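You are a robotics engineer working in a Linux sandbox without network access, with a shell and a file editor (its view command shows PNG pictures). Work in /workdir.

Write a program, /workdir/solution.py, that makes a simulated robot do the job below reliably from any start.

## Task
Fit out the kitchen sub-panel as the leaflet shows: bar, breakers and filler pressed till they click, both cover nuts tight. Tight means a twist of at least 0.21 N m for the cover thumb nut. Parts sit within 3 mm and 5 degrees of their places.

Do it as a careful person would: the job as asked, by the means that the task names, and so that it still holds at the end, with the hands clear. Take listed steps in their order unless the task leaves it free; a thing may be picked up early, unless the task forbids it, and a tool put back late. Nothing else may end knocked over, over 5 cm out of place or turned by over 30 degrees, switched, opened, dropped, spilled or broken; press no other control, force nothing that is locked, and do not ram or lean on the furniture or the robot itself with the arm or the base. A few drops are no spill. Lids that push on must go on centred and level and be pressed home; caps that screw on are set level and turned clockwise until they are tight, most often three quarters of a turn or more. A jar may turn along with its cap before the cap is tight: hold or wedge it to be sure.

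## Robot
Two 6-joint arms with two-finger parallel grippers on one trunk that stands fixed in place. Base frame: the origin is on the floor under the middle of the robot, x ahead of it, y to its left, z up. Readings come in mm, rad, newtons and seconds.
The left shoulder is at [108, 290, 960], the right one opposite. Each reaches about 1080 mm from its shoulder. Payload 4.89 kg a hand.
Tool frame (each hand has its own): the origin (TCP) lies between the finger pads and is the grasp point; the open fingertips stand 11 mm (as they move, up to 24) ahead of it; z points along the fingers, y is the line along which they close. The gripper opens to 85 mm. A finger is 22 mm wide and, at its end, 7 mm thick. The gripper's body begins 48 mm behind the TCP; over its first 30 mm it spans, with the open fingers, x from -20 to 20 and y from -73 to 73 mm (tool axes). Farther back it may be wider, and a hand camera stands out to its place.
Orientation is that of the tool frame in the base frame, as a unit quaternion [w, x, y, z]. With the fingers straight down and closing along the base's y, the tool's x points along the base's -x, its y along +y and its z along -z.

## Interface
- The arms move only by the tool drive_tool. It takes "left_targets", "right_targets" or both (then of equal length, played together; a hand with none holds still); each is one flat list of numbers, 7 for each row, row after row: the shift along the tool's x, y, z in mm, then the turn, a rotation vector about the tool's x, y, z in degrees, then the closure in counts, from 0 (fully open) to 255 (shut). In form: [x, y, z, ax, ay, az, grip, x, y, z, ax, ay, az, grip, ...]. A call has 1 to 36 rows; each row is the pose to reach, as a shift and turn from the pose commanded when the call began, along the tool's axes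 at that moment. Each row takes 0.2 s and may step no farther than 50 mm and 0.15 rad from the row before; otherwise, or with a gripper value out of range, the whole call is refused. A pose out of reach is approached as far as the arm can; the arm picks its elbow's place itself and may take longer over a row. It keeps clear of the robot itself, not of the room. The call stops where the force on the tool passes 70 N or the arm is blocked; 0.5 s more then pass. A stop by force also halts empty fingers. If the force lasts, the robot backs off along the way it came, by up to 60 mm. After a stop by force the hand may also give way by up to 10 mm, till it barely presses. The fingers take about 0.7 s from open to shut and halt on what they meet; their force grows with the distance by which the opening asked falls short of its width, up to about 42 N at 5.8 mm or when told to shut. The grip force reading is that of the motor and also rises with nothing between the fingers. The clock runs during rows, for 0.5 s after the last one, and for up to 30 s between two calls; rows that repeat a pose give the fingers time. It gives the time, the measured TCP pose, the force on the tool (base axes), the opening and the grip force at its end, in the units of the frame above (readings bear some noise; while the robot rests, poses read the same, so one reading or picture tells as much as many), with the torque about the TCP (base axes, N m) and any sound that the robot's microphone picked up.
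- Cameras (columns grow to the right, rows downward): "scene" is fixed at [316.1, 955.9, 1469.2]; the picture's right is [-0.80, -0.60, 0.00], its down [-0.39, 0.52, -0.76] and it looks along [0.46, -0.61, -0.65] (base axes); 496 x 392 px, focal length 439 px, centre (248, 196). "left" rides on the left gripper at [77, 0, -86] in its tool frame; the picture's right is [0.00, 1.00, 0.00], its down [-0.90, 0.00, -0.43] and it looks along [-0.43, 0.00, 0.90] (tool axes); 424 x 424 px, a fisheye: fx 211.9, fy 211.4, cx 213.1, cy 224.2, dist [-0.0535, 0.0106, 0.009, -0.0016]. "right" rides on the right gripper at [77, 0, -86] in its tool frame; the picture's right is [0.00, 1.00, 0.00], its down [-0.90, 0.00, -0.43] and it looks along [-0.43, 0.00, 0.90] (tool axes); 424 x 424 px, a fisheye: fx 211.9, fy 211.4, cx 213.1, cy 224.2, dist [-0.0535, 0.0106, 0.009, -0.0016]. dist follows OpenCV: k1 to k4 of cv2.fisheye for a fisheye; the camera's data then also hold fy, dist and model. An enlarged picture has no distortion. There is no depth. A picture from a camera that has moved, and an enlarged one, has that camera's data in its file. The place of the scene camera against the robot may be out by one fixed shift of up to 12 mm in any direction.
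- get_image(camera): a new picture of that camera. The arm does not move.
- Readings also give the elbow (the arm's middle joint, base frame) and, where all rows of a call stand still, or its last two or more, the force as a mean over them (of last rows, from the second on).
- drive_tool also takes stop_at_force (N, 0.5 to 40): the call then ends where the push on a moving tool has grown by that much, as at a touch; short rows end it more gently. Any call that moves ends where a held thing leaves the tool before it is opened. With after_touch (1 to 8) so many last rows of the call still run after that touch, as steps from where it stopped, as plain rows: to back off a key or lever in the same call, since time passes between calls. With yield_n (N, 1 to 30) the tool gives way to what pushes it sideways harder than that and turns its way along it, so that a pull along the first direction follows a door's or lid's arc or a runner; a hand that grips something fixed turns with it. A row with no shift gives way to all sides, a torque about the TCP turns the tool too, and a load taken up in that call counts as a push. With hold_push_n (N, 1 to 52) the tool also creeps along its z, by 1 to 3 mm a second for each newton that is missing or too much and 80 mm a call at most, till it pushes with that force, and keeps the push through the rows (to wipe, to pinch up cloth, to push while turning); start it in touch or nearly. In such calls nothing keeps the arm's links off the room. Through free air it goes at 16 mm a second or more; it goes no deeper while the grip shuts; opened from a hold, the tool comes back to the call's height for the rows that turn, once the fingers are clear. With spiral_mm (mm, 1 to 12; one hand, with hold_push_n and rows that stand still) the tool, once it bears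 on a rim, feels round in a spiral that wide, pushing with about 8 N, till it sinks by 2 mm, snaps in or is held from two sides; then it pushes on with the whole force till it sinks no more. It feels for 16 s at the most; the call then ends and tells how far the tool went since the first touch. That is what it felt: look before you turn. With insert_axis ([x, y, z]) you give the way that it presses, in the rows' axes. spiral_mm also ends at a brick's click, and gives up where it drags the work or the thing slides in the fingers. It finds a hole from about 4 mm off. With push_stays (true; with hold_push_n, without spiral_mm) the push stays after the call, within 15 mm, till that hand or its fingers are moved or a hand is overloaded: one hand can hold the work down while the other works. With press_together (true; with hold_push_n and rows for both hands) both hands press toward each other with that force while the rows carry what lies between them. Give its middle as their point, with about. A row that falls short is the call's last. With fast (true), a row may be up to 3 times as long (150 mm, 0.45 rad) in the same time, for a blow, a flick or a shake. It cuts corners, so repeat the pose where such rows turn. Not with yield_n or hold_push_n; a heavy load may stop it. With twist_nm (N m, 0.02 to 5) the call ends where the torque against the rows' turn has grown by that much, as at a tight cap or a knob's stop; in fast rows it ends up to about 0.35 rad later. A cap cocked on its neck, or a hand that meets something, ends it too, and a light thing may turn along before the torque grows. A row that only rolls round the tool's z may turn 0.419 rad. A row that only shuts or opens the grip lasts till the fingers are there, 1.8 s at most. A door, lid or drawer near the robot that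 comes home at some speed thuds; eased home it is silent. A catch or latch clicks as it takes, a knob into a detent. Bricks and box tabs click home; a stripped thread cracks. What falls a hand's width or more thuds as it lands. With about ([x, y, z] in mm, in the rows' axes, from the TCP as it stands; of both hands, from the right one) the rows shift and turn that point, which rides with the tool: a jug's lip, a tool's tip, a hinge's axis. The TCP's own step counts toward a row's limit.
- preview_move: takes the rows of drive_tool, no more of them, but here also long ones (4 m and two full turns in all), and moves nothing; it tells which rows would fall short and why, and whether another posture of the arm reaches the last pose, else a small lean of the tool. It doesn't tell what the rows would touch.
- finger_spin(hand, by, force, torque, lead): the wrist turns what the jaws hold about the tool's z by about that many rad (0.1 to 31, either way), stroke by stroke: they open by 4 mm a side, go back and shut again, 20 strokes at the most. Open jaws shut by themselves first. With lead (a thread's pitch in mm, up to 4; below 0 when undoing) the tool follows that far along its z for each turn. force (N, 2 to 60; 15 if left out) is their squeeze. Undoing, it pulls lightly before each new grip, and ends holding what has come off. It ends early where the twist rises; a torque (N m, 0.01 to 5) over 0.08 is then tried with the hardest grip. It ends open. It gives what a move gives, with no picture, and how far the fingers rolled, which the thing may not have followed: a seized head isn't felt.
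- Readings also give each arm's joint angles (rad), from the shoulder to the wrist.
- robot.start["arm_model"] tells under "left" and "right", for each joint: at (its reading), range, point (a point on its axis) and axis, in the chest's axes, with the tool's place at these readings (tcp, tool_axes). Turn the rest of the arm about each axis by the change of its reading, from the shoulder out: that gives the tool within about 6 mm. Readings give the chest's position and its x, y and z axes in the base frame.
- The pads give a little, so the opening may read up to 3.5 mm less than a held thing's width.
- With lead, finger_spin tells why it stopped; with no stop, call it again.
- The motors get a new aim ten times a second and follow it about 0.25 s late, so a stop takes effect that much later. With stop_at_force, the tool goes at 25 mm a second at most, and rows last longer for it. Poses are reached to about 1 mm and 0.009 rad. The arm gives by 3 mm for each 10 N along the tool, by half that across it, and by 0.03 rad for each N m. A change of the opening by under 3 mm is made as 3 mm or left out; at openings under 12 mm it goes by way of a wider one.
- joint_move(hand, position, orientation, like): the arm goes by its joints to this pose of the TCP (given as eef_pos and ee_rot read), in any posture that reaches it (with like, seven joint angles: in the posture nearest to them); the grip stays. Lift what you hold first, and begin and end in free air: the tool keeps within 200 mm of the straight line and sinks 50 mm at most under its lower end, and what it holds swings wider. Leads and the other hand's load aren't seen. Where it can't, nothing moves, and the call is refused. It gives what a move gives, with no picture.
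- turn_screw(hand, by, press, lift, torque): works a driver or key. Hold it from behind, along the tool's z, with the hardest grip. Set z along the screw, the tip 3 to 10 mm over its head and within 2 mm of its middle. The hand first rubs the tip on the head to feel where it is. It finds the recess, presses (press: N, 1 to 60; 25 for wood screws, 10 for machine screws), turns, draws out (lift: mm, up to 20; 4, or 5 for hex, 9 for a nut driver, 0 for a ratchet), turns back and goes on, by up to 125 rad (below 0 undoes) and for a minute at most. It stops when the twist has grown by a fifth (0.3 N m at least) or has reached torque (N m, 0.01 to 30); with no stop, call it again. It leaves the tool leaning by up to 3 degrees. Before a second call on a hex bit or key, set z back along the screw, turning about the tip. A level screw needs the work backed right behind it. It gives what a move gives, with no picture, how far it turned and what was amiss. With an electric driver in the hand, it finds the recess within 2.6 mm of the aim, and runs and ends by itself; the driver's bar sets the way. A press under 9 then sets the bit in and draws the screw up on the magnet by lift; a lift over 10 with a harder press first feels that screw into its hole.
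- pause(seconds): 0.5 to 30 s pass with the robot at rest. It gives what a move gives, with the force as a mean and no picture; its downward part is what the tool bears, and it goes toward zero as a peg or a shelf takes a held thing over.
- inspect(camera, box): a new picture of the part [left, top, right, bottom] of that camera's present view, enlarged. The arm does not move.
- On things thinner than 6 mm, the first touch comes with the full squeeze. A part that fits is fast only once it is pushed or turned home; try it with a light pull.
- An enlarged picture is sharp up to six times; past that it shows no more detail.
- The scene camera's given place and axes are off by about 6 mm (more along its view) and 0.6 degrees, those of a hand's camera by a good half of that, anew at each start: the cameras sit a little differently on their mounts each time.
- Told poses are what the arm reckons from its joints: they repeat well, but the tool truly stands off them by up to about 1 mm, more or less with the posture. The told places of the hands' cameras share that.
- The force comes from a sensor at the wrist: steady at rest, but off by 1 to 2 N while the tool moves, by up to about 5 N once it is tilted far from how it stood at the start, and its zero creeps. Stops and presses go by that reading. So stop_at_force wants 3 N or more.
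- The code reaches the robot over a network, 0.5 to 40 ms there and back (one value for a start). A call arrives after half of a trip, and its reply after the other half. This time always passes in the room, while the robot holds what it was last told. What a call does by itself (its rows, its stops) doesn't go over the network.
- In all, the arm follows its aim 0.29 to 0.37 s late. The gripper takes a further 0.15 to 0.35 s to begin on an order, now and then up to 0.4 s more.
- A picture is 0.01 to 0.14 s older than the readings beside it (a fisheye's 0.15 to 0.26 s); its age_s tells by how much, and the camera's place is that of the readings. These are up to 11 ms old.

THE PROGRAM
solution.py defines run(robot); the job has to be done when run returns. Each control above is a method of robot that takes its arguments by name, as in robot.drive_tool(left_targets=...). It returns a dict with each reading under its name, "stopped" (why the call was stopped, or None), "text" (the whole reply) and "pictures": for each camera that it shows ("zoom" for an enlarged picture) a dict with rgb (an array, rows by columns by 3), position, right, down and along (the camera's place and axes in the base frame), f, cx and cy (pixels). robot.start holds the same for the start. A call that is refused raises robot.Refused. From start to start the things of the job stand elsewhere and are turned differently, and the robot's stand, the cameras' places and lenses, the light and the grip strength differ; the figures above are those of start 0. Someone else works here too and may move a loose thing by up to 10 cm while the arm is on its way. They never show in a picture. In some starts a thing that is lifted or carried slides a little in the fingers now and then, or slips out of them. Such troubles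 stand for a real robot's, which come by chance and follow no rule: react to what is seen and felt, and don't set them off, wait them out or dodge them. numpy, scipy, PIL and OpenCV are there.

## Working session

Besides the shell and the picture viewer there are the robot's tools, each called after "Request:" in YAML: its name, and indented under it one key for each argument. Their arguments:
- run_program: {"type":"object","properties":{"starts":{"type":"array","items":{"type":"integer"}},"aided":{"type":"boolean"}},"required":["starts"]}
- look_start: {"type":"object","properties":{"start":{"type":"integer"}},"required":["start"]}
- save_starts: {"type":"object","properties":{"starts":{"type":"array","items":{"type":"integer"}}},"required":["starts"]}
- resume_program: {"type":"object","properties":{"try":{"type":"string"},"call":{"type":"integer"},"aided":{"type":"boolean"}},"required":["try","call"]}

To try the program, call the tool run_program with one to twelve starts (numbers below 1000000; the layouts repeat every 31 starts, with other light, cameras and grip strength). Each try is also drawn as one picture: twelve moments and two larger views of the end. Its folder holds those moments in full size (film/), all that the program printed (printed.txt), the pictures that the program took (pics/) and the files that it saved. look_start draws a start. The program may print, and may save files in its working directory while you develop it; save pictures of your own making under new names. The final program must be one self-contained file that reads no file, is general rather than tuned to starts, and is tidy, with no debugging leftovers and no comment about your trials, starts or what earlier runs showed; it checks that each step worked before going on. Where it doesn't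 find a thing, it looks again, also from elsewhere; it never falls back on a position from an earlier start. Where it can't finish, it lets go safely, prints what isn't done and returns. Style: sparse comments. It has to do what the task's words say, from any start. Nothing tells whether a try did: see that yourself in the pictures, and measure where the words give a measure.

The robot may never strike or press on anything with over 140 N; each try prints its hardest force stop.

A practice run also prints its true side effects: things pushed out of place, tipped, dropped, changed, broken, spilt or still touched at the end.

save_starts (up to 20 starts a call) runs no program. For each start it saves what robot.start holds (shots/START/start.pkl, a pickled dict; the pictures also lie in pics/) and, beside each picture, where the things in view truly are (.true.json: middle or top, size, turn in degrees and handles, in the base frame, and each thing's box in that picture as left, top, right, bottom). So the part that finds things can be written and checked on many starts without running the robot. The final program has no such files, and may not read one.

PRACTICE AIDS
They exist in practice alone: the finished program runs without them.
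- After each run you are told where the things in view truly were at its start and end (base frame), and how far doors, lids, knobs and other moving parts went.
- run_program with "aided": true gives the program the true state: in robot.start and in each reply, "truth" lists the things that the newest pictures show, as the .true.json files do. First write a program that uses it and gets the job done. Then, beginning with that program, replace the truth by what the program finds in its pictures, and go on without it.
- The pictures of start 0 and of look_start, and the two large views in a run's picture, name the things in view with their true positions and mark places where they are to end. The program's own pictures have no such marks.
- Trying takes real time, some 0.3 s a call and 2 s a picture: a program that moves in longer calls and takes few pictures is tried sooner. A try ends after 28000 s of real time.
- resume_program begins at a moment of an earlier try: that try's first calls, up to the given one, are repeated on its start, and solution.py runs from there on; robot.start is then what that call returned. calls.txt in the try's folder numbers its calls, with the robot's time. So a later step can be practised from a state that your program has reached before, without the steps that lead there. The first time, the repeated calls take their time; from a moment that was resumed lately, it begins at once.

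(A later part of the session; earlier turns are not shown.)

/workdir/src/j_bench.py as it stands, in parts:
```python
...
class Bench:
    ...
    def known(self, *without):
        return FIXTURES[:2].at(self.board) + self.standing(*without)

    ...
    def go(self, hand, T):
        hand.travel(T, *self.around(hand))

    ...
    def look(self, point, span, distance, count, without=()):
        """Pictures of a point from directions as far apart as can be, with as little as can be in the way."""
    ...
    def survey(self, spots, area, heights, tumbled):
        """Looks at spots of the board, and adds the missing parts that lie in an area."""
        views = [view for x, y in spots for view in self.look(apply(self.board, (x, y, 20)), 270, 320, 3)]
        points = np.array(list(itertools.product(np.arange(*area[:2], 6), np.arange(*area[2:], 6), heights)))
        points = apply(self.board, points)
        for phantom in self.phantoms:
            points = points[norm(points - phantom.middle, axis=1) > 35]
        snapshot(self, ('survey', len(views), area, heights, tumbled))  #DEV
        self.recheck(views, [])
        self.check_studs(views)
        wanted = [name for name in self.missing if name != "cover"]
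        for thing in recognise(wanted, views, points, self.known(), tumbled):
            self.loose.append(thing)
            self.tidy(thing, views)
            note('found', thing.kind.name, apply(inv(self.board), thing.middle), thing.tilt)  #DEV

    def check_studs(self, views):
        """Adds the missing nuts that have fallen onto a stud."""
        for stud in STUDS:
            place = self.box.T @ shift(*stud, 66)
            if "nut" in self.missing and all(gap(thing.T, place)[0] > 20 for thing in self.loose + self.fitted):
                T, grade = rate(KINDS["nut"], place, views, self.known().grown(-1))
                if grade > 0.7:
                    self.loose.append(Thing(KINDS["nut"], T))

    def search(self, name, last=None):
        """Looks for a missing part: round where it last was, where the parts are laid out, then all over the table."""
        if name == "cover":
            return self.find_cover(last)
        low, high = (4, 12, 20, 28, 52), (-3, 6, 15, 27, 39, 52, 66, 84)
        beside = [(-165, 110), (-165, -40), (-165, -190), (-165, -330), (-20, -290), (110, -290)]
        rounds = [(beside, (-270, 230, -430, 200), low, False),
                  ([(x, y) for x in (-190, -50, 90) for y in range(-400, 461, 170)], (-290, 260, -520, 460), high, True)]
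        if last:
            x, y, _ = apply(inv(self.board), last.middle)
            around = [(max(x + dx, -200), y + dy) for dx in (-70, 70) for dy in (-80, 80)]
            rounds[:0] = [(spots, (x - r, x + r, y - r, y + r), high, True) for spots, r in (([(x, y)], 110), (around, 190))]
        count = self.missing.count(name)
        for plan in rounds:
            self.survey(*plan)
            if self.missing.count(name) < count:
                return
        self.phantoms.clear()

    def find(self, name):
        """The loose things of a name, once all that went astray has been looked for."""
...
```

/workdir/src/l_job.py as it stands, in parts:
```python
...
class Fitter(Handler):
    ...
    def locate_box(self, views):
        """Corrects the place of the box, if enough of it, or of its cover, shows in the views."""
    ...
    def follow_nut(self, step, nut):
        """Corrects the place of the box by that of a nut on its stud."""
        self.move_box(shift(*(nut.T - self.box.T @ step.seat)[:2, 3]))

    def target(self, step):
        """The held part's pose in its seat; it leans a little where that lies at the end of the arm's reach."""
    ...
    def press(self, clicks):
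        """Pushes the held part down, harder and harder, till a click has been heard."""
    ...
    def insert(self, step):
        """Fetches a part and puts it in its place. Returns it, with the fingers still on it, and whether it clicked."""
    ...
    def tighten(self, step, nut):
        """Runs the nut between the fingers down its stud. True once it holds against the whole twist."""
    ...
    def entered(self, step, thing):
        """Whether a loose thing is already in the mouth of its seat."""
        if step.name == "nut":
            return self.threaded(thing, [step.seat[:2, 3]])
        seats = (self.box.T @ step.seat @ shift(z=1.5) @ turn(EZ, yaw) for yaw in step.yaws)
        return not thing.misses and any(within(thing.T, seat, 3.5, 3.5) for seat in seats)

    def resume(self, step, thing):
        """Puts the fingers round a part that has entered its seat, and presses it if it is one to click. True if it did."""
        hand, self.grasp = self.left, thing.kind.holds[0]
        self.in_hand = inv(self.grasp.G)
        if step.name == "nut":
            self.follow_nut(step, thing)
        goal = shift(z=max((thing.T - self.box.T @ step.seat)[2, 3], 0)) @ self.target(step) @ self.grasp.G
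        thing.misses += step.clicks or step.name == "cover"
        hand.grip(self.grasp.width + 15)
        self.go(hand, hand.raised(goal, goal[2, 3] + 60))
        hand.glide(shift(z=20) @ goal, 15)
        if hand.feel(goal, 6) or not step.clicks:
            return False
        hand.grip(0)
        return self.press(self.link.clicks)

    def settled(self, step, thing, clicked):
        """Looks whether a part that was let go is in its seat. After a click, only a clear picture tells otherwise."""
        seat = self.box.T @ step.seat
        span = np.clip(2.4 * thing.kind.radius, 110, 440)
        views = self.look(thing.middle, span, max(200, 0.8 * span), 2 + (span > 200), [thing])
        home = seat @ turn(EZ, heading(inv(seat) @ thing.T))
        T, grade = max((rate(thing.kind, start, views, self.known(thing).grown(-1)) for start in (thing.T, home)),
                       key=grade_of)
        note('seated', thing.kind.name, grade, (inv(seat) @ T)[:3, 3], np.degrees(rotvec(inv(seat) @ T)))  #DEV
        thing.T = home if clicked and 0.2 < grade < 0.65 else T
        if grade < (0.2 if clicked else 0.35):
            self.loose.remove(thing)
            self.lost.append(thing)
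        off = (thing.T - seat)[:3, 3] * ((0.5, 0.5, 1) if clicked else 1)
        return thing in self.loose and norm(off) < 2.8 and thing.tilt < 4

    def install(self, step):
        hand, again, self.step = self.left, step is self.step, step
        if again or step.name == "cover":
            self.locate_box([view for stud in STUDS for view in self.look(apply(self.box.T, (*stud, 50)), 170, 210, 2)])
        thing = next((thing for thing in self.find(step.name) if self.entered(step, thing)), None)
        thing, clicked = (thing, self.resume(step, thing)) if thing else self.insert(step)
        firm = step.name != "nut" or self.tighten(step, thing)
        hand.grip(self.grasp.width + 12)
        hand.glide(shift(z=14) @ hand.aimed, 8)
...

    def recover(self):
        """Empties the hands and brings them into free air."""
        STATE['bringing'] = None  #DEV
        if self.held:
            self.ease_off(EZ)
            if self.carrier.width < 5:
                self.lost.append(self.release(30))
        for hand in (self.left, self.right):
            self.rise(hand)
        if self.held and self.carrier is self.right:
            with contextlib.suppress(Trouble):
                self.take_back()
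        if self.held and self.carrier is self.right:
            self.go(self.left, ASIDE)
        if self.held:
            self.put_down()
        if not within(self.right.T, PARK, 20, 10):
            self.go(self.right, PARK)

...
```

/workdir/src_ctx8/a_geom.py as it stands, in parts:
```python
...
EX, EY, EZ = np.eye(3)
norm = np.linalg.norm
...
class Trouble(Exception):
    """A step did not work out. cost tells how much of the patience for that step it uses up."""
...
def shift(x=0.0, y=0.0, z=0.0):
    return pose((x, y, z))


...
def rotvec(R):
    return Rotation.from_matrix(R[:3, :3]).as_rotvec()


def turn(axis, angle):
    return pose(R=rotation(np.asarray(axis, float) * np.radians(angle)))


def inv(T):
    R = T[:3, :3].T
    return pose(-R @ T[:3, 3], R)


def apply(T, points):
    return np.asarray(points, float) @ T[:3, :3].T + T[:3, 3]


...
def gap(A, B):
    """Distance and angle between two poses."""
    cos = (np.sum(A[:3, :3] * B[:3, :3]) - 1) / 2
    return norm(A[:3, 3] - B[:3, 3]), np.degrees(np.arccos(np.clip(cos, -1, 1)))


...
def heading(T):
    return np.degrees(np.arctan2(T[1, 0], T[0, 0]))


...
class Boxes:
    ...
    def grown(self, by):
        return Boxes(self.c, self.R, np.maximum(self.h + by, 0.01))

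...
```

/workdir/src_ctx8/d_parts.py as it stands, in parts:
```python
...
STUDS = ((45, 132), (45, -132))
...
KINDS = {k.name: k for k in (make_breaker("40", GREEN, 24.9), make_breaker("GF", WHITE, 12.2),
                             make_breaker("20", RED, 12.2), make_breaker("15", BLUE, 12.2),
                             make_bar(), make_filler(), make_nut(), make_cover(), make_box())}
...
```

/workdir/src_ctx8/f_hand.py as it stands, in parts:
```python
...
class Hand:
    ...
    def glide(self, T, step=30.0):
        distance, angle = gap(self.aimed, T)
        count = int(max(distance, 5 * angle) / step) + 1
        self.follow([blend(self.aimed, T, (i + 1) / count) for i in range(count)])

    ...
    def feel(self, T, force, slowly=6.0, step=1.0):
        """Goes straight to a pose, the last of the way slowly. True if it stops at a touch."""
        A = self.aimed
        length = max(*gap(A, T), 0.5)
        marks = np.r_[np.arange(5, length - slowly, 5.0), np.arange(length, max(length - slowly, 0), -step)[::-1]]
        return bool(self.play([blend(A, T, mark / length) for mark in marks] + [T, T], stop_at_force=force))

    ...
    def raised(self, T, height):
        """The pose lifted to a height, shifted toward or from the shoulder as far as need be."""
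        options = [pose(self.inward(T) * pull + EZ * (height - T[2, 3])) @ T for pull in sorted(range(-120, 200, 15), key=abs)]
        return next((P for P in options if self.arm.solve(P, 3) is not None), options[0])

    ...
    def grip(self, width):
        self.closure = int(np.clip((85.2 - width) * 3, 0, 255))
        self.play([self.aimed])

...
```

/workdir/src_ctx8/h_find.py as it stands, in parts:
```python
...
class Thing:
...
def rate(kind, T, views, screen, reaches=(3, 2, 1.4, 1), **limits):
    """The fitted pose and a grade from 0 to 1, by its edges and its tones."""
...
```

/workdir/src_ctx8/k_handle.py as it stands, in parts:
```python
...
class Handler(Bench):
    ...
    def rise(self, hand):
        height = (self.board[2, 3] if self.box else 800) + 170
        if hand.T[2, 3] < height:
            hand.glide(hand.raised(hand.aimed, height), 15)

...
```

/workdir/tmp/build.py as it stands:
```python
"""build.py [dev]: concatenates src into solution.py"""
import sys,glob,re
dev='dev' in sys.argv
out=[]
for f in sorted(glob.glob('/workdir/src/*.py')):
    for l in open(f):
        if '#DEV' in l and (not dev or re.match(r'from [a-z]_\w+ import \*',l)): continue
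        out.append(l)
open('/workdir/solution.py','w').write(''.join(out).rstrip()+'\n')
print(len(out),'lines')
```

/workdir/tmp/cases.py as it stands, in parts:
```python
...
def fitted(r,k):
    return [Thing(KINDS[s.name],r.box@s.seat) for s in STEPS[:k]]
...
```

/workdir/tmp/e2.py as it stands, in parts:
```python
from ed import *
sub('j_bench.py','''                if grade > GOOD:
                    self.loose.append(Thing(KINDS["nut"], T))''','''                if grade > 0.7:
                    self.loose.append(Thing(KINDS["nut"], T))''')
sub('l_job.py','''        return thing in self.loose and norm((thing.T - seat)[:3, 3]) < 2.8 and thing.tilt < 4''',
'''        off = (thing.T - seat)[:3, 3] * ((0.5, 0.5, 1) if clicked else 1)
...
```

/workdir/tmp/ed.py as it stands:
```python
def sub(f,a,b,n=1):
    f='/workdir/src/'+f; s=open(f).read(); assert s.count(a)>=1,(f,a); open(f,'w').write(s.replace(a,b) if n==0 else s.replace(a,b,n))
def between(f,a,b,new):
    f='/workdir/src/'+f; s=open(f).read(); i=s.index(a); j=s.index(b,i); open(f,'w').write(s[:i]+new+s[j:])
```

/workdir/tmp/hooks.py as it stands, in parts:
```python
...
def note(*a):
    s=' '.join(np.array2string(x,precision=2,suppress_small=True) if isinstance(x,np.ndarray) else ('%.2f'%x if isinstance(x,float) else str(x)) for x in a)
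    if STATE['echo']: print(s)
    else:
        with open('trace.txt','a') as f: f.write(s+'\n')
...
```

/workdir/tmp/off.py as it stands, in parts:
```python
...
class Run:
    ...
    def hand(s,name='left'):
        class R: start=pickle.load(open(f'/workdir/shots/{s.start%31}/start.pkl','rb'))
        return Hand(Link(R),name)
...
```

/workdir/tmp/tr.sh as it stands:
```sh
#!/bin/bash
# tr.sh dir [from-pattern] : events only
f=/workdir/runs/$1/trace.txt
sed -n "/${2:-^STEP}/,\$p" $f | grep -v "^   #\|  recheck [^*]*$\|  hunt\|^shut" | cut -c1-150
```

```bash
cd /workdir/tmp && cat > e3.py <<'EOF'
from ed import *
sub('j_bench.py','''        self.check_studs(views)
''','')
between('j_bench.py','    def check_studs(self, views):','    def search(self, name, last=None):','')
between('l_job.py','    def resume(self, step, thing):','    def recover(self):','''    def resume(self, step, thing):
        """Puts the fingers round a part that has entered its seat, and presses it if it is one to click. True if it did."""
        hand, self.grasp = self.left, thing.kind.holds[0]
        self.in_hand = inv(self.grasp.G)
        if step.name == "nut":
            self.follow_nut(step, thing)
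        goal = shift(z=max((thing.T - self.box.T @ step.seat)[2, 3], 0)) @ self.target(step) @ self.grasp.G
        thing.misses += step.name != "nut"
        hand.grip(self.grasp.width + 15)
        self.go(hand, hand.raised(goal, goal[2, 3] + 60))
        hand.glide(shift(z=20) @ goal, 15)
        touched = hand.feel(goal, 6)
        if not step.clicks:
            return False
        if touched:
            raise Trouble("the fingers met something on their way")
        hand.grip(0)
        return self.press(self.link.clicks)

    def examine(self, kind, poses, *without):
        """Takes a close look for a part at about one of the poses. Returns the best fit and its grade."""
        span = np.clip(2.4 * kind.radius, 110, 440)
        views = self.look(apply(poses[0], kind.middle), span, max(200, 0.8 * span), 2 + (span > 200), without)
        return max((rate(kind, T, views, self.known(*without).grown(-1)) for T in poses), key=grade_of)

    def check_seat(self, step):
        """Looks whether a missing part has fallen into its seat."""
        kind, seat = KINDS[step.name], self.box.T @ step.seat
        if step.name in self.missing and all(gap(thing.T, seat)[0] > 15 for thing in self.loose):
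            T, grade = self.examine(kind, [shift(z=z) @ seat for z in (1, 5)])
            note('in seat', kind.name, grade, (inv(seat) @ T)[:3, 3])  #DEV
            if grade > 0.7:
                self.loose.append(Thing(kind, T))

    def settled(self, step, thing, clicked):
        """Looks whether a part that was let go is in its seat. After a click, only a clear picture tells otherwise."""
        seat = self.box.T @ step.seat
        home = seat @ turn(EZ, heading(inv(seat) @ thing.T))
        T, grade = self.examine(thing.kind, [thing.T, home], thing)
        note('seated', thing.kind.name, grade, (inv(seat) @ T)[:3, 3], np.degrees(rotvec(inv(seat) @ T)))  #DEV
        thing.T = home if clicked and 0.2 < grade < 0.65 else T
        if grade < (0.2 if clicked else 0.35):
            self.loose.remove(thing)
            self.lost.append(thing)
        off = (thing.T - seat)[:3, 3] * ((0.5, 0.5, 1) if clicked else 1)
        return thing in self.loose and norm(off) < 2.8 and thing.tilt < 4

    def install(self, step):
        hand, again, self.step = self.left, step is self.step, step
        if again or step.name == "cover":
            self.locate_box([view for stud in STUDS for view in self.look(apply(self.box.T, (*stud, 50)), 170, 210, 2)])
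        if again:
            self.check_seat(step)
        thing = next((thing for thing in self.find(step.name) if self.entered(step, thing)), None)
        thing, clicked = (thing, self.resume(step, thing)) if thing else self.insert(step)
        firm = step.name != "nut" or self.tighten(step, thing)
        hand.grip(self.grasp.width + 12)
        hand.glide(shift(z=14) @ hand.aimed, 8)
        self.rise(hand)
        hand.grip(85)
        if not (self.settled(step, thing, clicked) and firm):
            raise Trouble(f"the {step.title} is not home")
        self.loose.remove(thing)
        self.fitted.append(thing)

''')
EOF
python3 e3.py; cd ..; grep -n "DROP\|TROUBLE" runs/030_start114/trace.txt | head; grep -n -A3 "^DROP filler" runs/030_start114/trace.txt | cut -c1-200; cat src/a_geom.py src/b_arm.py src/c_shape.py
```

```text
490:DROP cover 14 21 {}
492:TROUBLE a part slipped out of the left hand
604:DROP filler plate 21 28 {}
606:TROUBLE a part slipped out of the left hand
675:DROP filler plate 22 28 {}
677:TROUBLE a part slipped out of the left hand
1026:TROUBLE the filler was not found
1231:TROUBLE the filler was not found
604:DROP filler plate 21 28 {}
605-   #570 drive l31 t1305  [811.5, 293.9, 890.4] F [0.2, 0.3, 0.4] w 0.00 42.70 STOP sim: the held thing left the tool 
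606-TROUBLE a part slipped out of the left hand
607-   #571 drive l4 t1307  [811.5, 294.1, 896.7] F [0.3, 0.4, -0.2] w 0.00 42.30  
--
675:DROP filler plate 22 28 {}
676-   #629 drive l32 t1450  [813.1, 307.7, 890.6] F [0.3, 0.6, -0.8] w 0.00 43.00 STOP sim: the held thing left the tool 
677-TROUBLE a part slipped out of the left hand
678-   #630 drive l4 t1451  [813.0, 307.5, 896.8] F [0.3, 0.3, -0.5] w 0.00 42.30  
"""Fits out the kitchen sub-panel: neutral bar, breakers, cover, filler plate, thumb nuts.

Lengths are in mm, angles in degrees unless named otherwise, poses are 4x4 matrices in the base frame.
"""
import collections
import contextlib
import functools
import itertools

import cv2
import numpy as np
from scipy.spatial.transform import Rotation

EX, EY, EZ = np.eye(3)
norm = np.linalg.norm


import sys; sys.path.insert(0, '/workdir/tmp'); from hooks import trace, keep, note, meddle, snapshot, STATE  #DEV
class Trouble(Exception):
    """A step did not work out. cost tells how much of the patience for that step it uses up."""

    def __init__(self, what, cost=1):
        super().__init__(what)
        self.cost = cost


# ---------------------------------------------------------------- poses

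def pose(p=(0, 0, 0), R=None):
    T = np.eye(4)
    T[:3, 3] = p
    if R is not None:
        T[:3, :3] = R
    return T


def shift(x=0.0, y=0.0, z=0.0):
    return pose((x, y, z))


def rotation(vector):
    return cv2.Rodrigues(np.asarray(vector, float))[0]


def rotvec(R):
    return Rotation.from_matrix(R[:3, :3]).as_rotvec()


def turn(axis, angle):
    return pose(R=rotation(np.asarray(axis, float) * np.radians(angle)))


def inv(T):
    R = T[:3, :3].T
    return pose(-R @ T[:3, 3], R)


def apply(T, points):
    return np.asarray(points, float) @ T[:3, :3].T + T[:3, 3]


def unit(v):
    return v / (norm(v, axis=-1, keepdims=True) + 1e-12)


def cross(a, b):
    return np.array([a[1] * b[2] - a[2] * b[1], a[2] * b[0] - a[0] * b[2], a[0] * b[1] - a[1] * b[0]])


def frame(p, z, x):
    z = unit(np.asarray(z, float))
    x = unit(x - z * (x @ z))
    return pose(p, np.column_stack([x, cross(z, x), z]))


def angle_between(a, b):
    return np.degrees(np.arccos(np.clip(a @ b / (norm(a) * norm(b)), -1, 1)))


def gap(A, B):
    """Distance and angle between two poses."""
    cos = (np.sum(A[:3, :3] * B[:3, :3]) - 1) / 2
    return norm(A[:3, 3] - B[:3, 3]), np.degrees(np.arccos(np.clip(cos, -1, 1)))


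def within(A, B, distance, angle):
    return bool(np.all(np.less(gap(A, B), (distance, angle))))


def heading(T):
    return np.degrees(np.arctan2(T[1, 0], T[0, 0]))


def blend(A, B, s):
    R = rotation(rotvec(A)) @ rotation(s * rotvec(A[:3, :3].T @ B[:3, :3]))
    return pose(A[:3, 3] + s * (B[:3, 3] - A[:3, 3]), R)


DOWN = turn(EY, 180)


class Boxes:
    """A set of oriented boxes: middles c, axes R (as columns), half sizes h."""

    def __init__(self, c=(), R=(), h=()):
        self.c = np.reshape(np.asarray(c, float), (-1, 3))
        self.R = np.reshape(np.asarray(R, float), (-1, 3, 3))
        self.h = np.reshape(np.asarray(h, float), (-1, 3))

    @classmethod
    def spans(cls, rows):
        a = np.array([r[:6] for r in rows], float).reshape(-1, 3, 2)
        return cls(a.mean(2), np.tile(np.eye(3), (len(a), 1, 1)), np.abs(a[:, :, 1] - a[:, :, 0]) / 2)

    @classmethod
    def rod(cls, a, b, side, half):
        T = frame((a + b) / 2, b - a, side)
        return cls(T[:3, 3], T[:3, :3], (half[0], half[1], norm(b - a) / 2))

    @classmethod
    def join(cls, sets):
        sets = list(sets) or [cls()]
        return cls(*(np.concatenate([getattr(s, k) for s in sets]) for k in "cRh"))

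    def __add__(self, other):
        return Boxes.join([self, other])

    def __len__(self):
        return len(self.c)

    def __getitem__(self, i):
        return Boxes(self.c[i], self.R[i], self.h[i])

    def at(self, T):
        return Boxes(apply(T, self.c), T[:3, :3] @ self.R, self.h)

    def grown(self, by):
        return Boxes(self.c, self.R, np.maximum(self.h + by, 0.01))

    def corners(self):
        signs = np.array(list(itertools.product((-1, 1), repeat=3)))
        return (self.c[:, None] + (signs * self.h[:, None]) @ self.R.transpose(0, 2, 1)).reshape(-1, 3)

    def extents(self):
        return (np.abs(self.R) @ self.h[:, :, None])[:, :, 0]

    def clearance(self, other, far=15.0):
        """Least separation from the other boxes, at most far; below 0 where they overlap."""
        d = other.c[None] - self.c[:, None]
        i, j = np.nonzero((np.abs(d) - self.extents()[:, None] - other.extents()[None]).max(2) < far)
        if not len(i):
            return far
        A, B = self.R[i].transpose(0, 2, 1), other.R[j].transpose(0, 2, 1)
        edge = np.cross(A[:, :, None], B[:, None]).reshape(-1, 9, 3)
        axes = np.concatenate([A, B, edge], 1)
        size = norm(axes, axis=2)
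        apart = (np.abs(axes @ d[i, j][:, :, None]) - np.abs(axes @ self.R[i]) @ self.h[i][:, :, None]
                 - np.abs(axes @ other.R[j]) @ other.h[j][:, :, None])[:, :, 0]
        return min(far, np.where(size > 1e-3, apart / (size + 1e-12), -1e9).max(1).min())

    def cast(self, eye, rays):
        """For each ray from the eye: after how many of its lengths it meets a box (inf for never), and which."""
        if not len(self) or not len(rays):
            return np.full(len(rays), np.inf), np.zeros(len(rays), int)
        middle = unit(unit(rays).mean(0))
        spread = np.arccos(np.clip((unit(rays) @ middle).min(), -1, 1))
        reach = norm(self.c - eye, axis=1)
        cone = np.arcsin(np.minimum(norm(self.h, axis=1) / reach, 1))
        off = np.arccos(np.clip((self.c - eye) @ middle / reach, -1, 1))
        index = np.nonzero((off < spread + cone) | (cone > 1.57) | (off == off.min()))[0]
        near = self[index]
        o = (eye - near.c)[:, None] @ near.R
        d = rays @ near.R + 1e-9
        t0, t1 = (-near.h[:, None] - o) / d, (near.h[:, None] - o) / d
        lo, hi = np.minimum(t0, t1), np.maximum(t0, t1)
        enter = np.maximum(np.maximum(lo[..., 0], lo[..., 1]), lo[..., 2])
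        leave = np.minimum(np.minimum(hi[..., 0], hi[..., 1]), hi[..., 2])
        enter = np.where((enter < leave) & (leave > 0), enter, np.inf)
        return enter.min(0), index[enter.argmin(0)]

    def hide(self, eye, points):
        return self.cast(eye, points - eye)[0] < 1


from a_geom import *  #DEV
# ---------------------------------------------------------------- the arms

class Kinematics:
    """Closed-form kinematics of one arm, elbow up and wrist outward."""

    def __init__(self, model, chest):
        p = np.array(model["point"])
        normal, tool = np.array(model["axis"][1]), np.array(model["tool_axes"][2])
        self.side = np.sign(p[0, 1])
        self.base = p[0] + chest
        self.upper, self.fore = norm(cross(p[3] - p[1], normal)), norm(cross(p[4] - p[3], normal))
        self.offset = (p[5] - p[0]) @ normal
        self.wrist = abs((p[6] - p[5]) @ np.array(model["axis"][5]))
        self.hand = (np.array(model["tcp"]) - p[5]) @ tool
        self.range = np.array(model["range"])[[0, 1, 3, 4, 5, 6]]

    def solve(self, T, spare=6.0):
        """Joint angles (rad) for a tool pose with some reach to spare, or None. Below 0, limits are eased."""
        z = T[:3, 2]
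        W = T[:3, 3] - self.hand * z - self.base
        r = np.hypot(W[0], W[1])
        if r < abs(self.offset) + 60:
            return None
        phi = np.arctan2(W[1], W[0]) - np.arcsin(self.offset / r)
        u, n = np.array([np.cos(phi), np.sin(phi), 0]), np.array([-np.sin(phi), np.cos(phi), 0])
        if abs(z @ n) > 0.94:
            return None
        e = unit(cross(z, n))
        out, up = (W - self.wrist * e) @ u, W[2] - self.wrist * e[2]
        d = np.hypot(out, up)
        if not (100 if spare < 0 else 250) < d < self.upper + self.fore - spare:
            return None
        elbow = np.arccos(min((d * d - self.upper ** 2 - self.fore ** 2) / (2 * self.upper * self.fore), 1))
        lift = np.arctan2(out, up) - np.arctan2(self.fore * np.sin(elbow), self.upper + self.fore * np.cos(elbow))
        pitch = lift + elbow - np.arctan2(-e[2], e @ u)
        roll = np.arctan2(-cross(e, T[:3, 0]) @ z, -e @ T[:3, 0])
        q = np.array([-self.side * phi, lift, elbow, pitch, np.pi / 2 + self.side * np.arcsin(z @ n), -self.side * roll])
        return q if spare < 0 or np.all((q > self.range[:, 0] + 0.04) & (q < self.range[:, 1] - 0.04)) else None

    def chain(self, q):
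        """Tool pose, the arm plane's normal and the places of the joints."""
        phi = -self.side * q[0]
        u, n = np.array([np.cos(phi), np.sin(phi), 0]), np.array([-np.sin(phi), np.cos(phi), 0])
        elbow = self.base + self.upper * (u * np.sin(q[1]) + EZ * np.cos(q[1]))
        first = elbow + self.fore * (u * np.sin(q[1] + q[2]) + EZ * np.cos(q[1] + q[2]))
        a = q[1] + q[2] - q[3]
        e = u * np.cos(a) - EZ * np.sin(a)
        second = first + self.offset * n
        third = second + self.wrist * e
        lean = self.side * (q[4] - np.pi / 2)
        z = cross(n, e) * np.cos(lean) + n * np.sin(lean)
        x = -e * np.cos(q[5]) + self.side * cross(z, e) * np.sin(q[5])
        return frame(third + self.hand * z, z, x), n, e, (elbow, first, second, third)

    def links(self, q):
        T, n, e, (elbow, first, second, third) = self.chain(q)
        out = n * np.sign(self.offset)
        return Boxes.join([Boxes.rod(elbow, first, n, (48, 48)),
                           Boxes.rod(first - 62 * out, second, e, (42, 42)),
                           Boxes.rod(second - 62 * e, third, n, (42, 42)),
                           Boxes.rod(third - 62 * T[:3, 2], third + 100 * T[:3, 2], e, (42, 42))])


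def fingertip(width):
    """How far the fingertips stand ahead of the TCP at an opening."""
    return np.sqrt(57.5 ** 2 - (width / 2 - 5.7) ** 2) - 33


from b_arm import *  #DEV
# ---------------------------------------------------------------- shapes

class Edges:
    """Short pieces of a shape's edges.

    p is a piece's middle, t its half span, n and m are the normals of the faces that meet there,
    light points to the brighter side where that is known, and rim pieces show only in outline.
    """

    def __init__(self, piece=7.0):
        self.rows, self.piece = [], piece

    def line(self, a, b, n, m=None, light=(0, 0, 0), rim=0):
        a, b = np.asarray(a, float), np.asarray(b, float)
        count = max(1, round(norm(b - a) / self.piece))
        t = (b - a) / count
        for i in range(count):
            self.rows.append((a + t * (i + 0.5), t / 2, n, n if m is None else m, light, (rim,) * 3))
        return self

    def polygon(self, corners, light=0):
        corners = np.asarray(corners, float)
        for a, b in zip(corners, np.roll(corners, 1, 0)):
            inward = unit(cross(EZ, b - a))
            self.line(a, b, EZ, light=light * inward * np.sign(inward @ (corners.mean(0) - a)))
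        return self

    def patch(self, x0, x1, y0, y1, z, light=0):
        return self.polygon([(x0, y0, z), (x1, y0, z), (x1, y1, z), (x0, y1, z)], light)

    def block(self, *span, foot=True, bevel=0.0):
        s = np.reshape(span[:6], (3, 2))
        for k, i, j in itertools.product(range(3), range(2), range(2)):
            u, v = (k + 1) % 3, (k + 2) % 3
            a, b = np.zeros((2, 3))
            a[[k, u, v]], b[[k, u, v]] = (s[k, 0], s[u, i], s[v, j]), (s[k, 1], s[u, i], s[v, j])
            n, m = np.eye(3)[u] * (2 * i - 1), np.eye(3)[v] * (2 * j - 1)
            low = min(n[2], m[2]) < 0
            if foot or not low:
                inset = 0 if low else 0.25 * bevel * (n + m)
                self.line(a - inset, b - inset, n, m, rim=bevel > 0 and not low)
        return self

    def prism(self, outline, half):
        """An outline of (x, z) that runs clockwise, drawn out along y."""
        corners = np.insert(np.asarray(outline, float), 1, 0, 1)
        normals = unit(np.cross(np.diff(corners, axis=0), EY))
        for a, b, n, before in zip(corners, corners[1:], normals, [EX * np.sign(corners[0, 0]), *normals]):
            self.line(a - half * EY, a + half * EY, n, before)
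            for side in (EY, -EY):
                self.line(a + half * side, b + half * side, n, side)
        return self.line(corners[-1] - half * EY, corners[-1] + half * EY, normals[-1], EX * np.sign(corners[-1, 0]))

    def ring(self, centre, axis, radius, count=6, light=0, wall=False):
        T = frame(centre, axis, EX if abs(axis[0]) < 0.5 else EY)
        for a in np.arange(count) * 2 * np.pi / count:
            out = T[:3, :2] @ (np.cos(a), np.sin(a))
            self.rows.append((centre + out * radius, cross(axis, out) * radius * min(np.pi / count, 0.2), axis,
                              out if wall else axis, -light * out, (0, 0, 0)))
        return self

    def wall(self, x, y, z0, z1, radius):
        for a in np.arange(24) * 15.0:
            out, n, m = (turn(EZ, a + d)[:3, 0] for d in (0, -7.5, 7.5))
            self.line((x, y, z0) + out * radius, (x, y, z1) + out * radius, n, m, rim=1)
        return self

    def done(self):
        self.p, self.t, self.n, self.m, self.light, rim = np.array(self.rows, float).transpose(1, 0, 2)
        self.rim = rim[:, 0] > 0
        return self
```

```bash
cd /workdir && cat > tmp/meddle.json <<'EOF'
{"116": {"p": 0.0001, "n": 1, "land": 1.0, "steps": ["filler", "nut", "bar"]},
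 "117": {"p": 0.0001, "n": 1, "land": 1.0, "steps": [""]},
 "118": {"p": 1.0, "n": 3, "land": 0.0, "over": [60, 60], "steps": ["filler"]},
 "119": {"p": 0.0001, "n": 2, "land": 0.8, "steps": ["nut", "filler", "cover"], "state": {"only": ["cover", "nut", "filler"]}}}
EOF
python3 tmp/build.py dev
```

```text
2182 lines
```

Request:
run_program:
  starts: [116,117,118,119]

```text
start 116: the program ran to its end; ended at 1952 s after 730 calls; force stops 0; side effects: none; picture: runs/031_start116/film.png
truly, at the start (base frame, mm): sub-panel box middle [846.0, 346.0, 791.0], turned -90.0 degrees; sub-panel cover middle [799.0, 639.0, 780.0], turned 0.0 degrees; forty amp breaker middle [795.0, -9.0, 788.0], turned -90.0 degrees; ground fault breaker middle [654.0, 162.0, 766.0], turned -127.0 degrees; twenty amp breaker middle [642.0, 245.0, 766.0], turned -121.0 degrees; fifteen amp breaker middle [796.0, 66.0, 788.0], turned -90.0 degrees; ground fault breaker middle [796.0, 146.0, 788.0], turned -90.0 degrees; twenty amp breaker middle [691.0, 83.0, 788.0], turned -90.0 degrees; twenty amp breaker middle [690.0, -32.0, 788.0], turned -90.0 degrees; fifteen amp breaker middle [901.0, 131.0, 788.0], turned -90.0 degrees; neutral bar middle [705.0, 314.0, 760.0], turned 83.0 degrees; cover thumb nut middle [901.0, 56.0, 762.0], turned -90.0 degrees; filler plate middle [668.0, 424.0, 766.0], turned 160.0 degrees; cover thumb nut middle [610.0, 62.0, 756.0], turned 175.0 degrees; folded orange t-shirt middle [804.0, -231.0, 774.0], turned -89.0 degrees; folded orange t-shirt middle [813.0, -229.0, 754.0], turned -91.0 degrees
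truly, at the end (base frame, mm): sub-panel box middle [846.0, 346.0, 791.0], turned -90.0 degrees; sub-panel cover middle [847.0, 346.0, 826.0], turned -90.0 degrees; forty amp breaker middle [813.0, 447.0, 801.0], turned -90.0 degrees; ground fault breaker middle [813.0, 333.0, 801.0], turned -90.0 degrees; twenty amp breaker middle [813.0, 257.0, 801.0], turned -90.0 degrees; fifteen amp breaker middle [813.0, 358.0, 801.0], turned -90.0 degrees; ground fault breaker middle [813.0, 409.0, 801.0], turned -90.0 degrees; twenty amp breaker middle [813.0, 384.0, 801.0], turned -90.0 degrees; twenty amp breaker middle [813.0, 282.0, 801.0], turned -90.0 degrees; fifteen amp breaker middle [813.0, 231.0, 801.0], turned -90.0 degrees; neutral bar middle [904.0, 346.0, 786.0], turned -90.0 degrees; cover thumb nut middle [891.0, 478.0, 823.0], turned -131.0 degrees; filler plate middle [814.0, 308.0, 821.0], turned -90.0 degrees; cover thumb nut middle [891.0, 214.0, 823.0], turned -76.0 degrees; sub-panel leaflet middle [1052.0, 346.0, 887.0], turned -90.0 degrees; panel layout board middle [888.0, 346.0, 755.0], turned -90.0 degrees
271 s: a part slipped out of the left hand
1251 s: a part slipped out of the left hand
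1363 s: a part slipped out of the left hand
1729 s: a part slipped out of the left hand
1730 s: a part slipped out of the left hand

start 117: the program ran to its end; ended at 3496 s after 1267 calls; force stops 0; side effects: none; picture: runs/031_start117/film.png
truly, at the start (base frame, mm): sub-panel box middle [846.0, 358.0, 791.0], turned -91.0 degrees; sub-panel cover middle [802.0, 652.0, 780.0], turned -1.0 degrees; forty amp breaker middle [793.0, 4.0, 788.0], turned -91.0 degrees; ground fault breaker middle [690.0, 206.0, 766.0], turned -47.0 degrees; twenty amp breaker middle [635.0, 263.0, 766.0], turned 172.0 degrees; fifteen amp breaker middle [614.0, 65.0, 766.0], turned -178.0 degrees; ground fault breaker middle [794.0, 159.0, 788.0], turned -91.0 degrees; twenty amp breaker middle [689.0, 97.0, 788.0], turned -91.0 degrees; twenty amp breaker middle [685.0, 25.0, 766.0], turned -48.0 degrees; fifteen amp breaker middle [899.0, 143.0, 788.0], turned -91.0 degrees; neutral bar middle [657.0, 407.0, 760.0], turned -114.0 degrees; cover thumb nut middle [898.0, 68.0, 762.0], turned -91.0 degrees; filler plate middle [722.0, 518.0, 766.0], turned -167.0 degrees; cover thumb nut middle [898.0, 3.0, 762.0], turned -91.0 degrees; folded orange t-shirt middle [804.0, -231.0, 774.0], turned -89.0 degrees; folded orange t-shirt middle [813.0, -229.0, 754.0], turned -91.0 degrees
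truly, at the end (base frame, mm): sub-panel box middle [847.0, 359.0, 791.0], turned -91.0 degrees; sub-panel cover middle [848.0, 358.0, 826.0], turned -90.0 degrees; forty amp breaker middle [815.0, 461.0, 801.0], turned -91.0 degrees; ground fault breaker middle [814.0, 346.0, 801.0], turned -91.0 degrees; twenty amp breaker middle [814.0, 270.0, 802.0], turned -91.0 degrees; fifteen amp breaker middle [813.0, 245.0, 801.0], turned -91.0 degrees; ground fault breaker middle [815.0, 423.0, 801.0], turned -91.0 degrees; twenty amp breaker middle [815.0, 397.0, 801.0], turned -90.0 degrees; twenty amp breaker middle [814.0, 295.0, 802.0], turned -90.0 degrees; fifteen amp breaker middle [814.0, 372.0, 801.0], turned -90.0 degrees; neutral bar middle [905.0, 358.0, 786.0], turned -91.0 degrees; cover thumb nut middle [949.0, 236.0, 770.0], turned 89.0 degrees; filler plate middle [815.0, 320.0, 821.0], turned -90.0 degrees; cover thumb nut middle [893.0, 490.0, 823.0], turned 171.0 degrees; sub-panel leaflet middle [1052.0, 357.0, 887.0], turned -90.0 degrees; panel layout board middle [889.0, 358.0, 755.0], turned -91.0 degrees
279 s: a part slipped out of the left hand
440 s: a part slipped out of the left hand
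547 s: a part slipped out of the left hand
653 s: a part slipped out of the left hand
750 s: a part slipped out of the left hand
903 s: a part slipped out of the left hand
964 s: the GF breaker in slot 6 is not home
1142 s: a part slipped out of the left hand
1303 s: a part slipped out of the left hand
1463 s: a part slipped out of the left hand
1526 s: the 15 breaker in slot 10 is not home
1804 s: the 15 did not go into its seat
1975 s: a part slipped out of the left hand
2274 s: a part slipped out of the left hand
2390 s: a part slipped out of the left hand
2395 s: a part slipped out of the left hand
2784 s: there is no way to take the nut
2858 s: there is no way to take the nut
2933 s: there is no way to take the nut
2998 s: there is no way to take the nut
3083 s: there is no way to take the nut
3164 s: there is no way to take the nut
3248 s: there is no way to take the nut
3332 s: there is no way to take the nut
3403 s: there is no way to take the nut
3468 s: there is no way to take the nut
Not done: right thumb nut

start 118: the program ran to its end; ended at 2286 s after 878 calls; force stops 0; side effects: none; picture: runs/031_start118/film.png
truly, at the start (base frame, mm): sub-panel box middle [846.0, 346.0, 791.0], turned -90.0 degrees; sub-panel cover middle [799.0, 639.0, 780.0], turned 0.0 degrees; forty amp breaker middle [795.0, -9.0, 788.0], turned -90.0 degrees; ground fault breaker middle [642.0, 182.0, 766.0], turned 161.0 degrees; twenty amp breaker middle [619.0, 53.0, 766.0], turned -177.0 degrees; fifteen amp breaker middle [796.0, 66.0, 788.0], turned -90.0 degrees; ground fault breaker middle [706.0, 224.0, 766.0], turned 126.0 degrees; twenty amp breaker middle [691.0, 83.0, 788.0], turned -90.0 degrees; twenty amp breaker middle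 [690.0, -32.0, 788.0], turned -90.0 degrees; fifteen amp breaker middle [901.0, 131.0, 788.0], turned -90.0 degrees; neutral bar middle [674.0, 305.0, 768.0], turned 14.0 degrees; cover thumb nut middle [999.0, 88.0, 762.0], turned -107.0 degrees; filler plate middle [719.0, 408.0, 766.0], turned -123.0 degrees; cover thumb nut middle [900.0, -9.0, 762.0], turned -90.0 degrees
truly, at the end (base frame, mm): sub-panel box middle [846.0, 346.0, 791.0], turned -90.0 degrees; sub-panel cover middle [847.0, 346.0, 826.0], turned -90.0 degrees; forty amp breaker middle [813.0, 447.0, 801.0], turned -90.0 degrees; ground fault breaker middle [813.0, 409.0, 801.0], turned -90.0 degrees; twenty amp breaker middle [813.0, 257.0, 801.0], turned -90.0 degrees; fifteen amp breaker middle [813.0, 358.0, 801.0], turned -91.0 degrees; ground fault breaker middle [813.0, 333.0, 801.0], turned -90.0 degrees; twenty amp breaker middle [813.0, 384.0, 801.0], turned -90.0 degrees; twenty amp breaker middle [813.0, 282.0, 801.0], turned -90.0 degrees; fifteen amp breaker middle [813.0, 231.0, 801.0], turned -91.0 degrees; neutral bar middle [904.0, 346.0, 786.0], turned 90.0 degrees; cover thumb nut middle [891.0, 214.0, 823.0], turned -39.0 degrees; filler plate middle [814.0, 308.0, 821.0], turned 90.0 degrees; cover thumb nut middle [891.0, 478.0, 823.0], turned -62.0 degrees; sub-panel leaflet middle [1052.0, 346.0, 887.0], turned -90.0 degrees; panel layout board middle [888.0, 346.0, 755.0], turned -90.0 degrees
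1191 s: a part slipped out of the left hand
1326 s: a part slipped out of the left hand
1478 s: a part slipped out of the left hand
1559 s: a part slipped out of the left hand
1966 s: a part slipped out of the left hand

start 119: the program ran to its end; ended at 1005 s after 318 calls; force stops 0; side effects: none; picture: runs/031_start119/film.png
truly, at the start (base frame, mm): sub-panel box middle [851.0, 363.0, 791.0], turned -90.0 degrees; sub-panel cover middle [803.0, 656.0, 780.0], turned 0.0 degrees; forty amp breaker middle [802.0, 8.0, 788.0], turned -90.0 degrees; ground fault breaker middle [696.0, 157.0, 788.0], turned -90.0 degrees; twenty amp breaker middle [697.0, 42.0, 788.0], turned -90.0 degrees; fifteen amp breaker middle [641.0, 91.0, 766.0], turned -86.0 degrees; ground fault breaker middle [801.0, 163.0, 788.0], turned -90.0 degrees; twenty amp breaker middle [671.0, 220.0, 766.0], turned 83.0 degrees; twenty amp breaker middle [697.0, -15.0, 788.0], turned -90.0 degrees; fifteen amp breaker middle [906.0, 148.0, 788.0], turned -90.0 degrees; neutral bar middle [667.0, 349.0, 767.0], turned -112.0 degrees; cover thumb nut middle [907.0, 73.0, 762.0], turned -90.0 degrees; filler plate middle [658.0, 513.0, 766.0], turned -118.0 degrees; cover thumb nut middle [732.0, 114.0, 762.0], turned -76.0 degrees; folded orange t-shirt middle [804.0, -231.0, 774.0], turned -89.0 degrees; folded orange t-shirt middle [813.0, -229.0, 754.0], turned -91.0 degrees
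truly, at the end (base frame, mm): sub-panel box middle [851.0, 363.0, 791.0], turned -90.0 degrees; sub-panel cover middle [851.0, 362.0, 826.0], turned -90.0 degrees; forty amp breaker middle [802.0, 8.0, 788.0], turned -90.0 degrees; ground fault breaker middle [696.0, 157.0, 788.0], turned -90.0 degrees; twenty amp breaker middle [697.0, 42.0, 788.0], turned -90.0 degrees; fifteen amp breaker middle [641.0, 90.0, 766.0], turned -86.0 degrees; ground fault breaker middle [801.0, 163.0, 788.0], turned -90.0 degrees; twenty amp breaker middle [671.0, 220.0, 766.0], turned 82.0 degrees; twenty amp breaker middle [697.0, -15.0, 788.0], turned -90.0 degrees; fifteen amp breaker middle [906.0, 148.0, 788.0], turned -90.0 degrees; neutral bar middle [666.0, 349.0, 766.0], turned -111.0 degrees; cover thumb nut middle [895.0, 495.0, 823.0], turned -110.0 degrees; filler plate middle [818.0, 324.0, 821.0], turned -89.0 degrees; cover thumb nut middle [896.0, 231.0, 823.0], turned 106.0 degrees; panel layout board middle [893.0, 363.0, 755.0], turned -90.0 degrees; sub-panel leaflet middle [1057.0, 363.0, 887.0], turned -90.0 degrees
337 s: a part slipped out of the left hand
663 s: a part slipped out of the left hand
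738 s: a part slipped out of the left hand
```

```bash
cd /workdir && tmp/tr.sh 031_start117 "STEP GF breaker in slot 6" | head -150
```

```text
STEP GF breaker in slot 6
  recheck GF 0.90 0.31 0.44 *
MOVE GF [-154.85 -153.52   12.2 ] tilt 90.00 w 74.00 85 slope 45.00  [ -50.  -280.    34.5] 0.00
  hover 0.92 0.55 0.17
  sight GF 0.96 [-0.79 -0.02 -0.32]
  watch 0.93
  recheck GF 0.94 0.72 0.39 *
MOVE GF [ -49.39 -279.96   34.5 ] tilt 0.00 w 44 58 slope 0.00 
  hover 0.92 0.09 0.15
  sight GF 0.95 [ 0.01 -0.02  0.36]
  watch 0.43
SLIDE GF 0.91 [-0.35 -0.01  4.21] 0.00 down [-0. -0.  1.]
  box [ 0.09 -0.24 -0.  ] -0.08 0.93
DROP GF breaker in slot 6 7 36 {'stop_at_force': 5}
TROUBLE a part slipped out of the left hand
  box [ 0.08  0.02 -0.  ] 0.08 0.80
in seat GF 0.74 [-0.98  0.83  4.48]
seated GF 0.77 [-0.73  0.07  4.66] [-0.02  1.04  0.06]
TROUBLE the GF breaker in slot 6 is not home
  box [-0.2   0.11 -0.  ] -0.05 0.81
  recheck GF 0.77 0.33 1.10 *
MOVE GF [-31.98 -12.4   51.71] tilt 2.14 w 44 58 slope 2.14 
  hover 0.75 2.16 0.67
  sight GF 0.38 [ 1.08 -0.   -1.44]
  watch 0.34
SLIDE GF 0.76 [ 0.55 -0.    4.63] 0.00 down [-0.  0.  1.]
  box [ 0.36 -0.09  0.  ] -0.08 0.90
ramp [-0.44  0.23  6.61]
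landed [-1.87 -0.38  0.62] [-0.03  1.05 -0.16] for [-0. -0. -0.]
seated GF 0.77 [-0.82 -0.03  0.11] [-0.02  0.69 -0.1 ]
STEP 20 breaker in slot 8
  recheck 20 0.85 0.32 0.24 *
MOVE 20 [-157.99 -334.22   12.2 ] tilt 90.00 w 74.00 85 slope 45.00  [-100.  -325.    34.5] 0.00
  hover 0.88 0.61 0.41
  sight 20 0.44 [ 0.87  0.   -1.11]
  watch 0.89
  recheck 20 0.94 0.53 0.21 *
MOVE 20 [ -99.55 -325.08   34.5 ] tilt 0.00 w 44 58 slope 0.00 
  hover 0.91 0.19 0.10
  sight 20 0.94 [-0.29 -0.02  0.8 ]
  watch 0.94
  box [-0.18  0.11  0.  ] 0.09 0.82
DROP 20 breaker in slot 8 16 36 {'stop_at_force': 5}
TROUBLE a part slipped out of the left hand
  box [ 0.05 -0.06 -0.  ] 0.04 0.83
in seat 20 0.77 [-0.85  0.54  4.49]
seated 20 0.72 [-0.45  0.15  0.22] [ 0.11  0.51 -0.11]
STEP 20 breaker in slot 9
  recheck 20 0.94 0.93 0.21 *
MOVE 20 [-209.45  -97.58   12.2 ] tilt 90.00 w 74.00 85 slope 45.00  [-100.  -325.    34.5] 0.00
  hover 0.91 0.27 0.09
  sight 20 0.96 [-0.38 -0.    1.21]
  watch 0.97
  recheck 20 0.90 1.32 0.36 *
MOVE 20 [ -99.39 -326.06   34.5 ] tilt 0.00 w 44 58 slope 0.00 
  hover 0.91 0.06 0.05
  sight 20 0.92 [-0.07 -0.04  0.47]
  watch 0.93
  box [-0.25 -0.03  0.  ] 0.03 0.78
DROP 20 breaker in slot 9 6 36 {'stop_at_force': 5}
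TROUBLE a part slipped out of the left hand
  box [ 0.5   0.04 -0.  ] -0.05 0.79
in seat 20 0.77 [-0.1  -0.02  4.49]
seated 20 0.76 [-0.42  0.16 -0.08] [-0.01  0.3   0.24]
STEP 15 breaker in slot 10
  recheck 15 0.87 0.98 0.21 *
MOVE 15 [-229.27 -295.49   12.2 ] tilt 90.00 w 74.00 85 slope 45.00  [-100.  -325.    34.5] 0.00
  hover 0.94 0.68 0.13
  sight 15 0.93 [ 1.79  0.01 -1.9 ]
  watch 0.93
  recheck 15 0.94 0.19 0.37 *
MOVE 15 [-100.08 -325.01   34.5 ] tilt 0.00 w 44 58 slope 0.00 
  hover 0.91 0.27 0.05
  sight 15 0.94 [ 0.02 -0.03  0.45]
  watch 0.93
  box [-0.35 -0.37  0.  ] 0.06 0.77
DROP 15 breaker in slot 10 8 36 {'stop_at_force': 5}
TROUBLE a part slipped out of the left hand
  box [ 0.27  0.44 -0.  ] -0.04 0.80
in seat 15 0.76 [-0.8  -0.36  4.21]
seated 15 0.79 [-0.79 -0.16  3.86] [-0.09  2.27 -0.09]
TROUBLE the 15 breaker in slot 10 is not home
  box [ 0.07 -0.06 -0.  ] -0.00 0.81
  recheck 15 0.73 0.62 0.35 *
MOVE 15 [ -31.62 -114.26   51.42] tilt 2.62 w 44 58 slope 2.62 
  hover 0.68 1.65 0.92
  sight 15 0.52 [ 1.23 -0.01 -2.  ]
  watch 0.41
SLIDE 15 0.64 [ 1.4  -0.    2.04] 0.00 down [0. 0. 1.]
  box [-0.17 -0.33  0.  ] 0.09 0.76
landed [ 0.52 -0.61 13.13] [-0.09 -0.16 -0.05] for [-0. -0. -0.]
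  watch 0.71
landed [ 0.31 -0.41 11.73] [-0.17 -0.08 -0.05] for [-0.   0.3 -0. ]
  watch 0.68
ramp [-1.28 -1.12  7.62]
landed [-2.08 -1.13  5.94] [-0.18  0.57 -0.21] for [-0.3  0.3 -0. ]
  watch 0.62
landed [-0.08 -0.61 10.03] [-0.34  0.08 -0.21] for [-0.3  0.3 -0. ]
  watch 0.67
ramp [-0.59 -0.82  8.33]
landed [-2.09 -1.13  3.53] [-0.34  0.73 -0.05] for [-0.3  0.3 -0. ]
  watch 0.68
ramp [-1.49 -1.12  6.73]
landed [-1.89 -1.22  3.83] [-0.26  0.81 -0.05] for [-0.3  0.3 -0. ]
  watch 0.62
SLIDE 15 0.75 [ 0.22  0.01 -2.03] 0.81 down [-0.   -0.01  1.  ]
landed [-0.59 -1.48  9.95] [-0.34  0.4  -0.05] for [-0.3  0.3 -0. ]
  watch 0.72
landed [ 0.39  0.02 17.25] [-0.1  -0.   -0.05] for [-0.   0.6 -0. ]
  watch 0.72
ramp [-1.89 -0.69  8.35]
landed [-1.68 -1.19  5.75] [-0.34  0.72  0.11] for [-0.6  0.3 -0. ]
  watch 0.66
ramp [-1.61 -0.5   5.76]
landed [-1.59 -0.3   5.86] [0.15 0.4  0.03] for [-0.6  0.3 -0. ]
  watch 0.64
landed [-0.71  0.01  9.05] [-0.01  0.08  0.03] for [-0.3  0.6 -0. ]
  watch 0.62
landed [-0.7   0.11  9.65] [-0.02  0.08 -0.21] for [-0.   0.9 -0. ]
  watch 0.63
SLIDE 15 0.76 [0.66 0.01 0.77] 1.14 down [-0.01  0.    1.  ]
landed [-0.51 -0.51  8.69] [-0.35  0.08 -0.21] for [-0.   0.9 -0. ]
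  watch 0.69
landed [-0.61 -0.51  9.09] [-0.27  0.16 -0.05] for [-0.   0.9 -0. ]
  watch 0.71
landed [ 0.29 -0.21 10.99] [-0.18 -0.24 -0.21] for [-0.   0.9 -0. ]
  watch 0.69
ramp [-1.1  -0.32  8.19]
landed [-1.4  -0.92  4.69] [-0.27  0.32 -0.21] for [-0.   0.9 -0. ]
  watch 0.69
TROUBLE the 15 did not go into its seat
  watch 0.61
  box [ 0.46  0.63 -0.  ] -0.05 0.79
  recheck 15 0.79 2.26 0.61 *
MOVE 15 [ -98.59 -323.79   34.5 ] tilt 0.00 w 44 58 slope 0.00 
  hover 0.92 0.37 0.52
  sight 15 0.93 [-1.15 -0.02  0.3 ]
  watch 0.91
  box [-0.45 -0.18  0.  ] 0.06 0.77
landed [ 0.07 -0.04  0.91] [-0.08 -0.08  0.02] for [-0. -0. -0.]
seated 15 0.72 [-0.29 -0.02 -0.15] [-0.12  0.54 -0.4 ]
STEP cover
  box [ 0.42  0.28 -0.  ] -0.10 0.79
  recheck cover 0.89 0.39 0.07 *
MOVE cover [-46.51 293.17  26.15] tilt 0.29 w 14 28 slope 0.29 
  hover 0.93 0.63 0.12
  sight cover 0.81 [0.1  0.03 0.34]
  watch 0.74
DROP cover 3 33 {'stop_at_force': 5}
TROUBLE a part slipped out of the left hand
```

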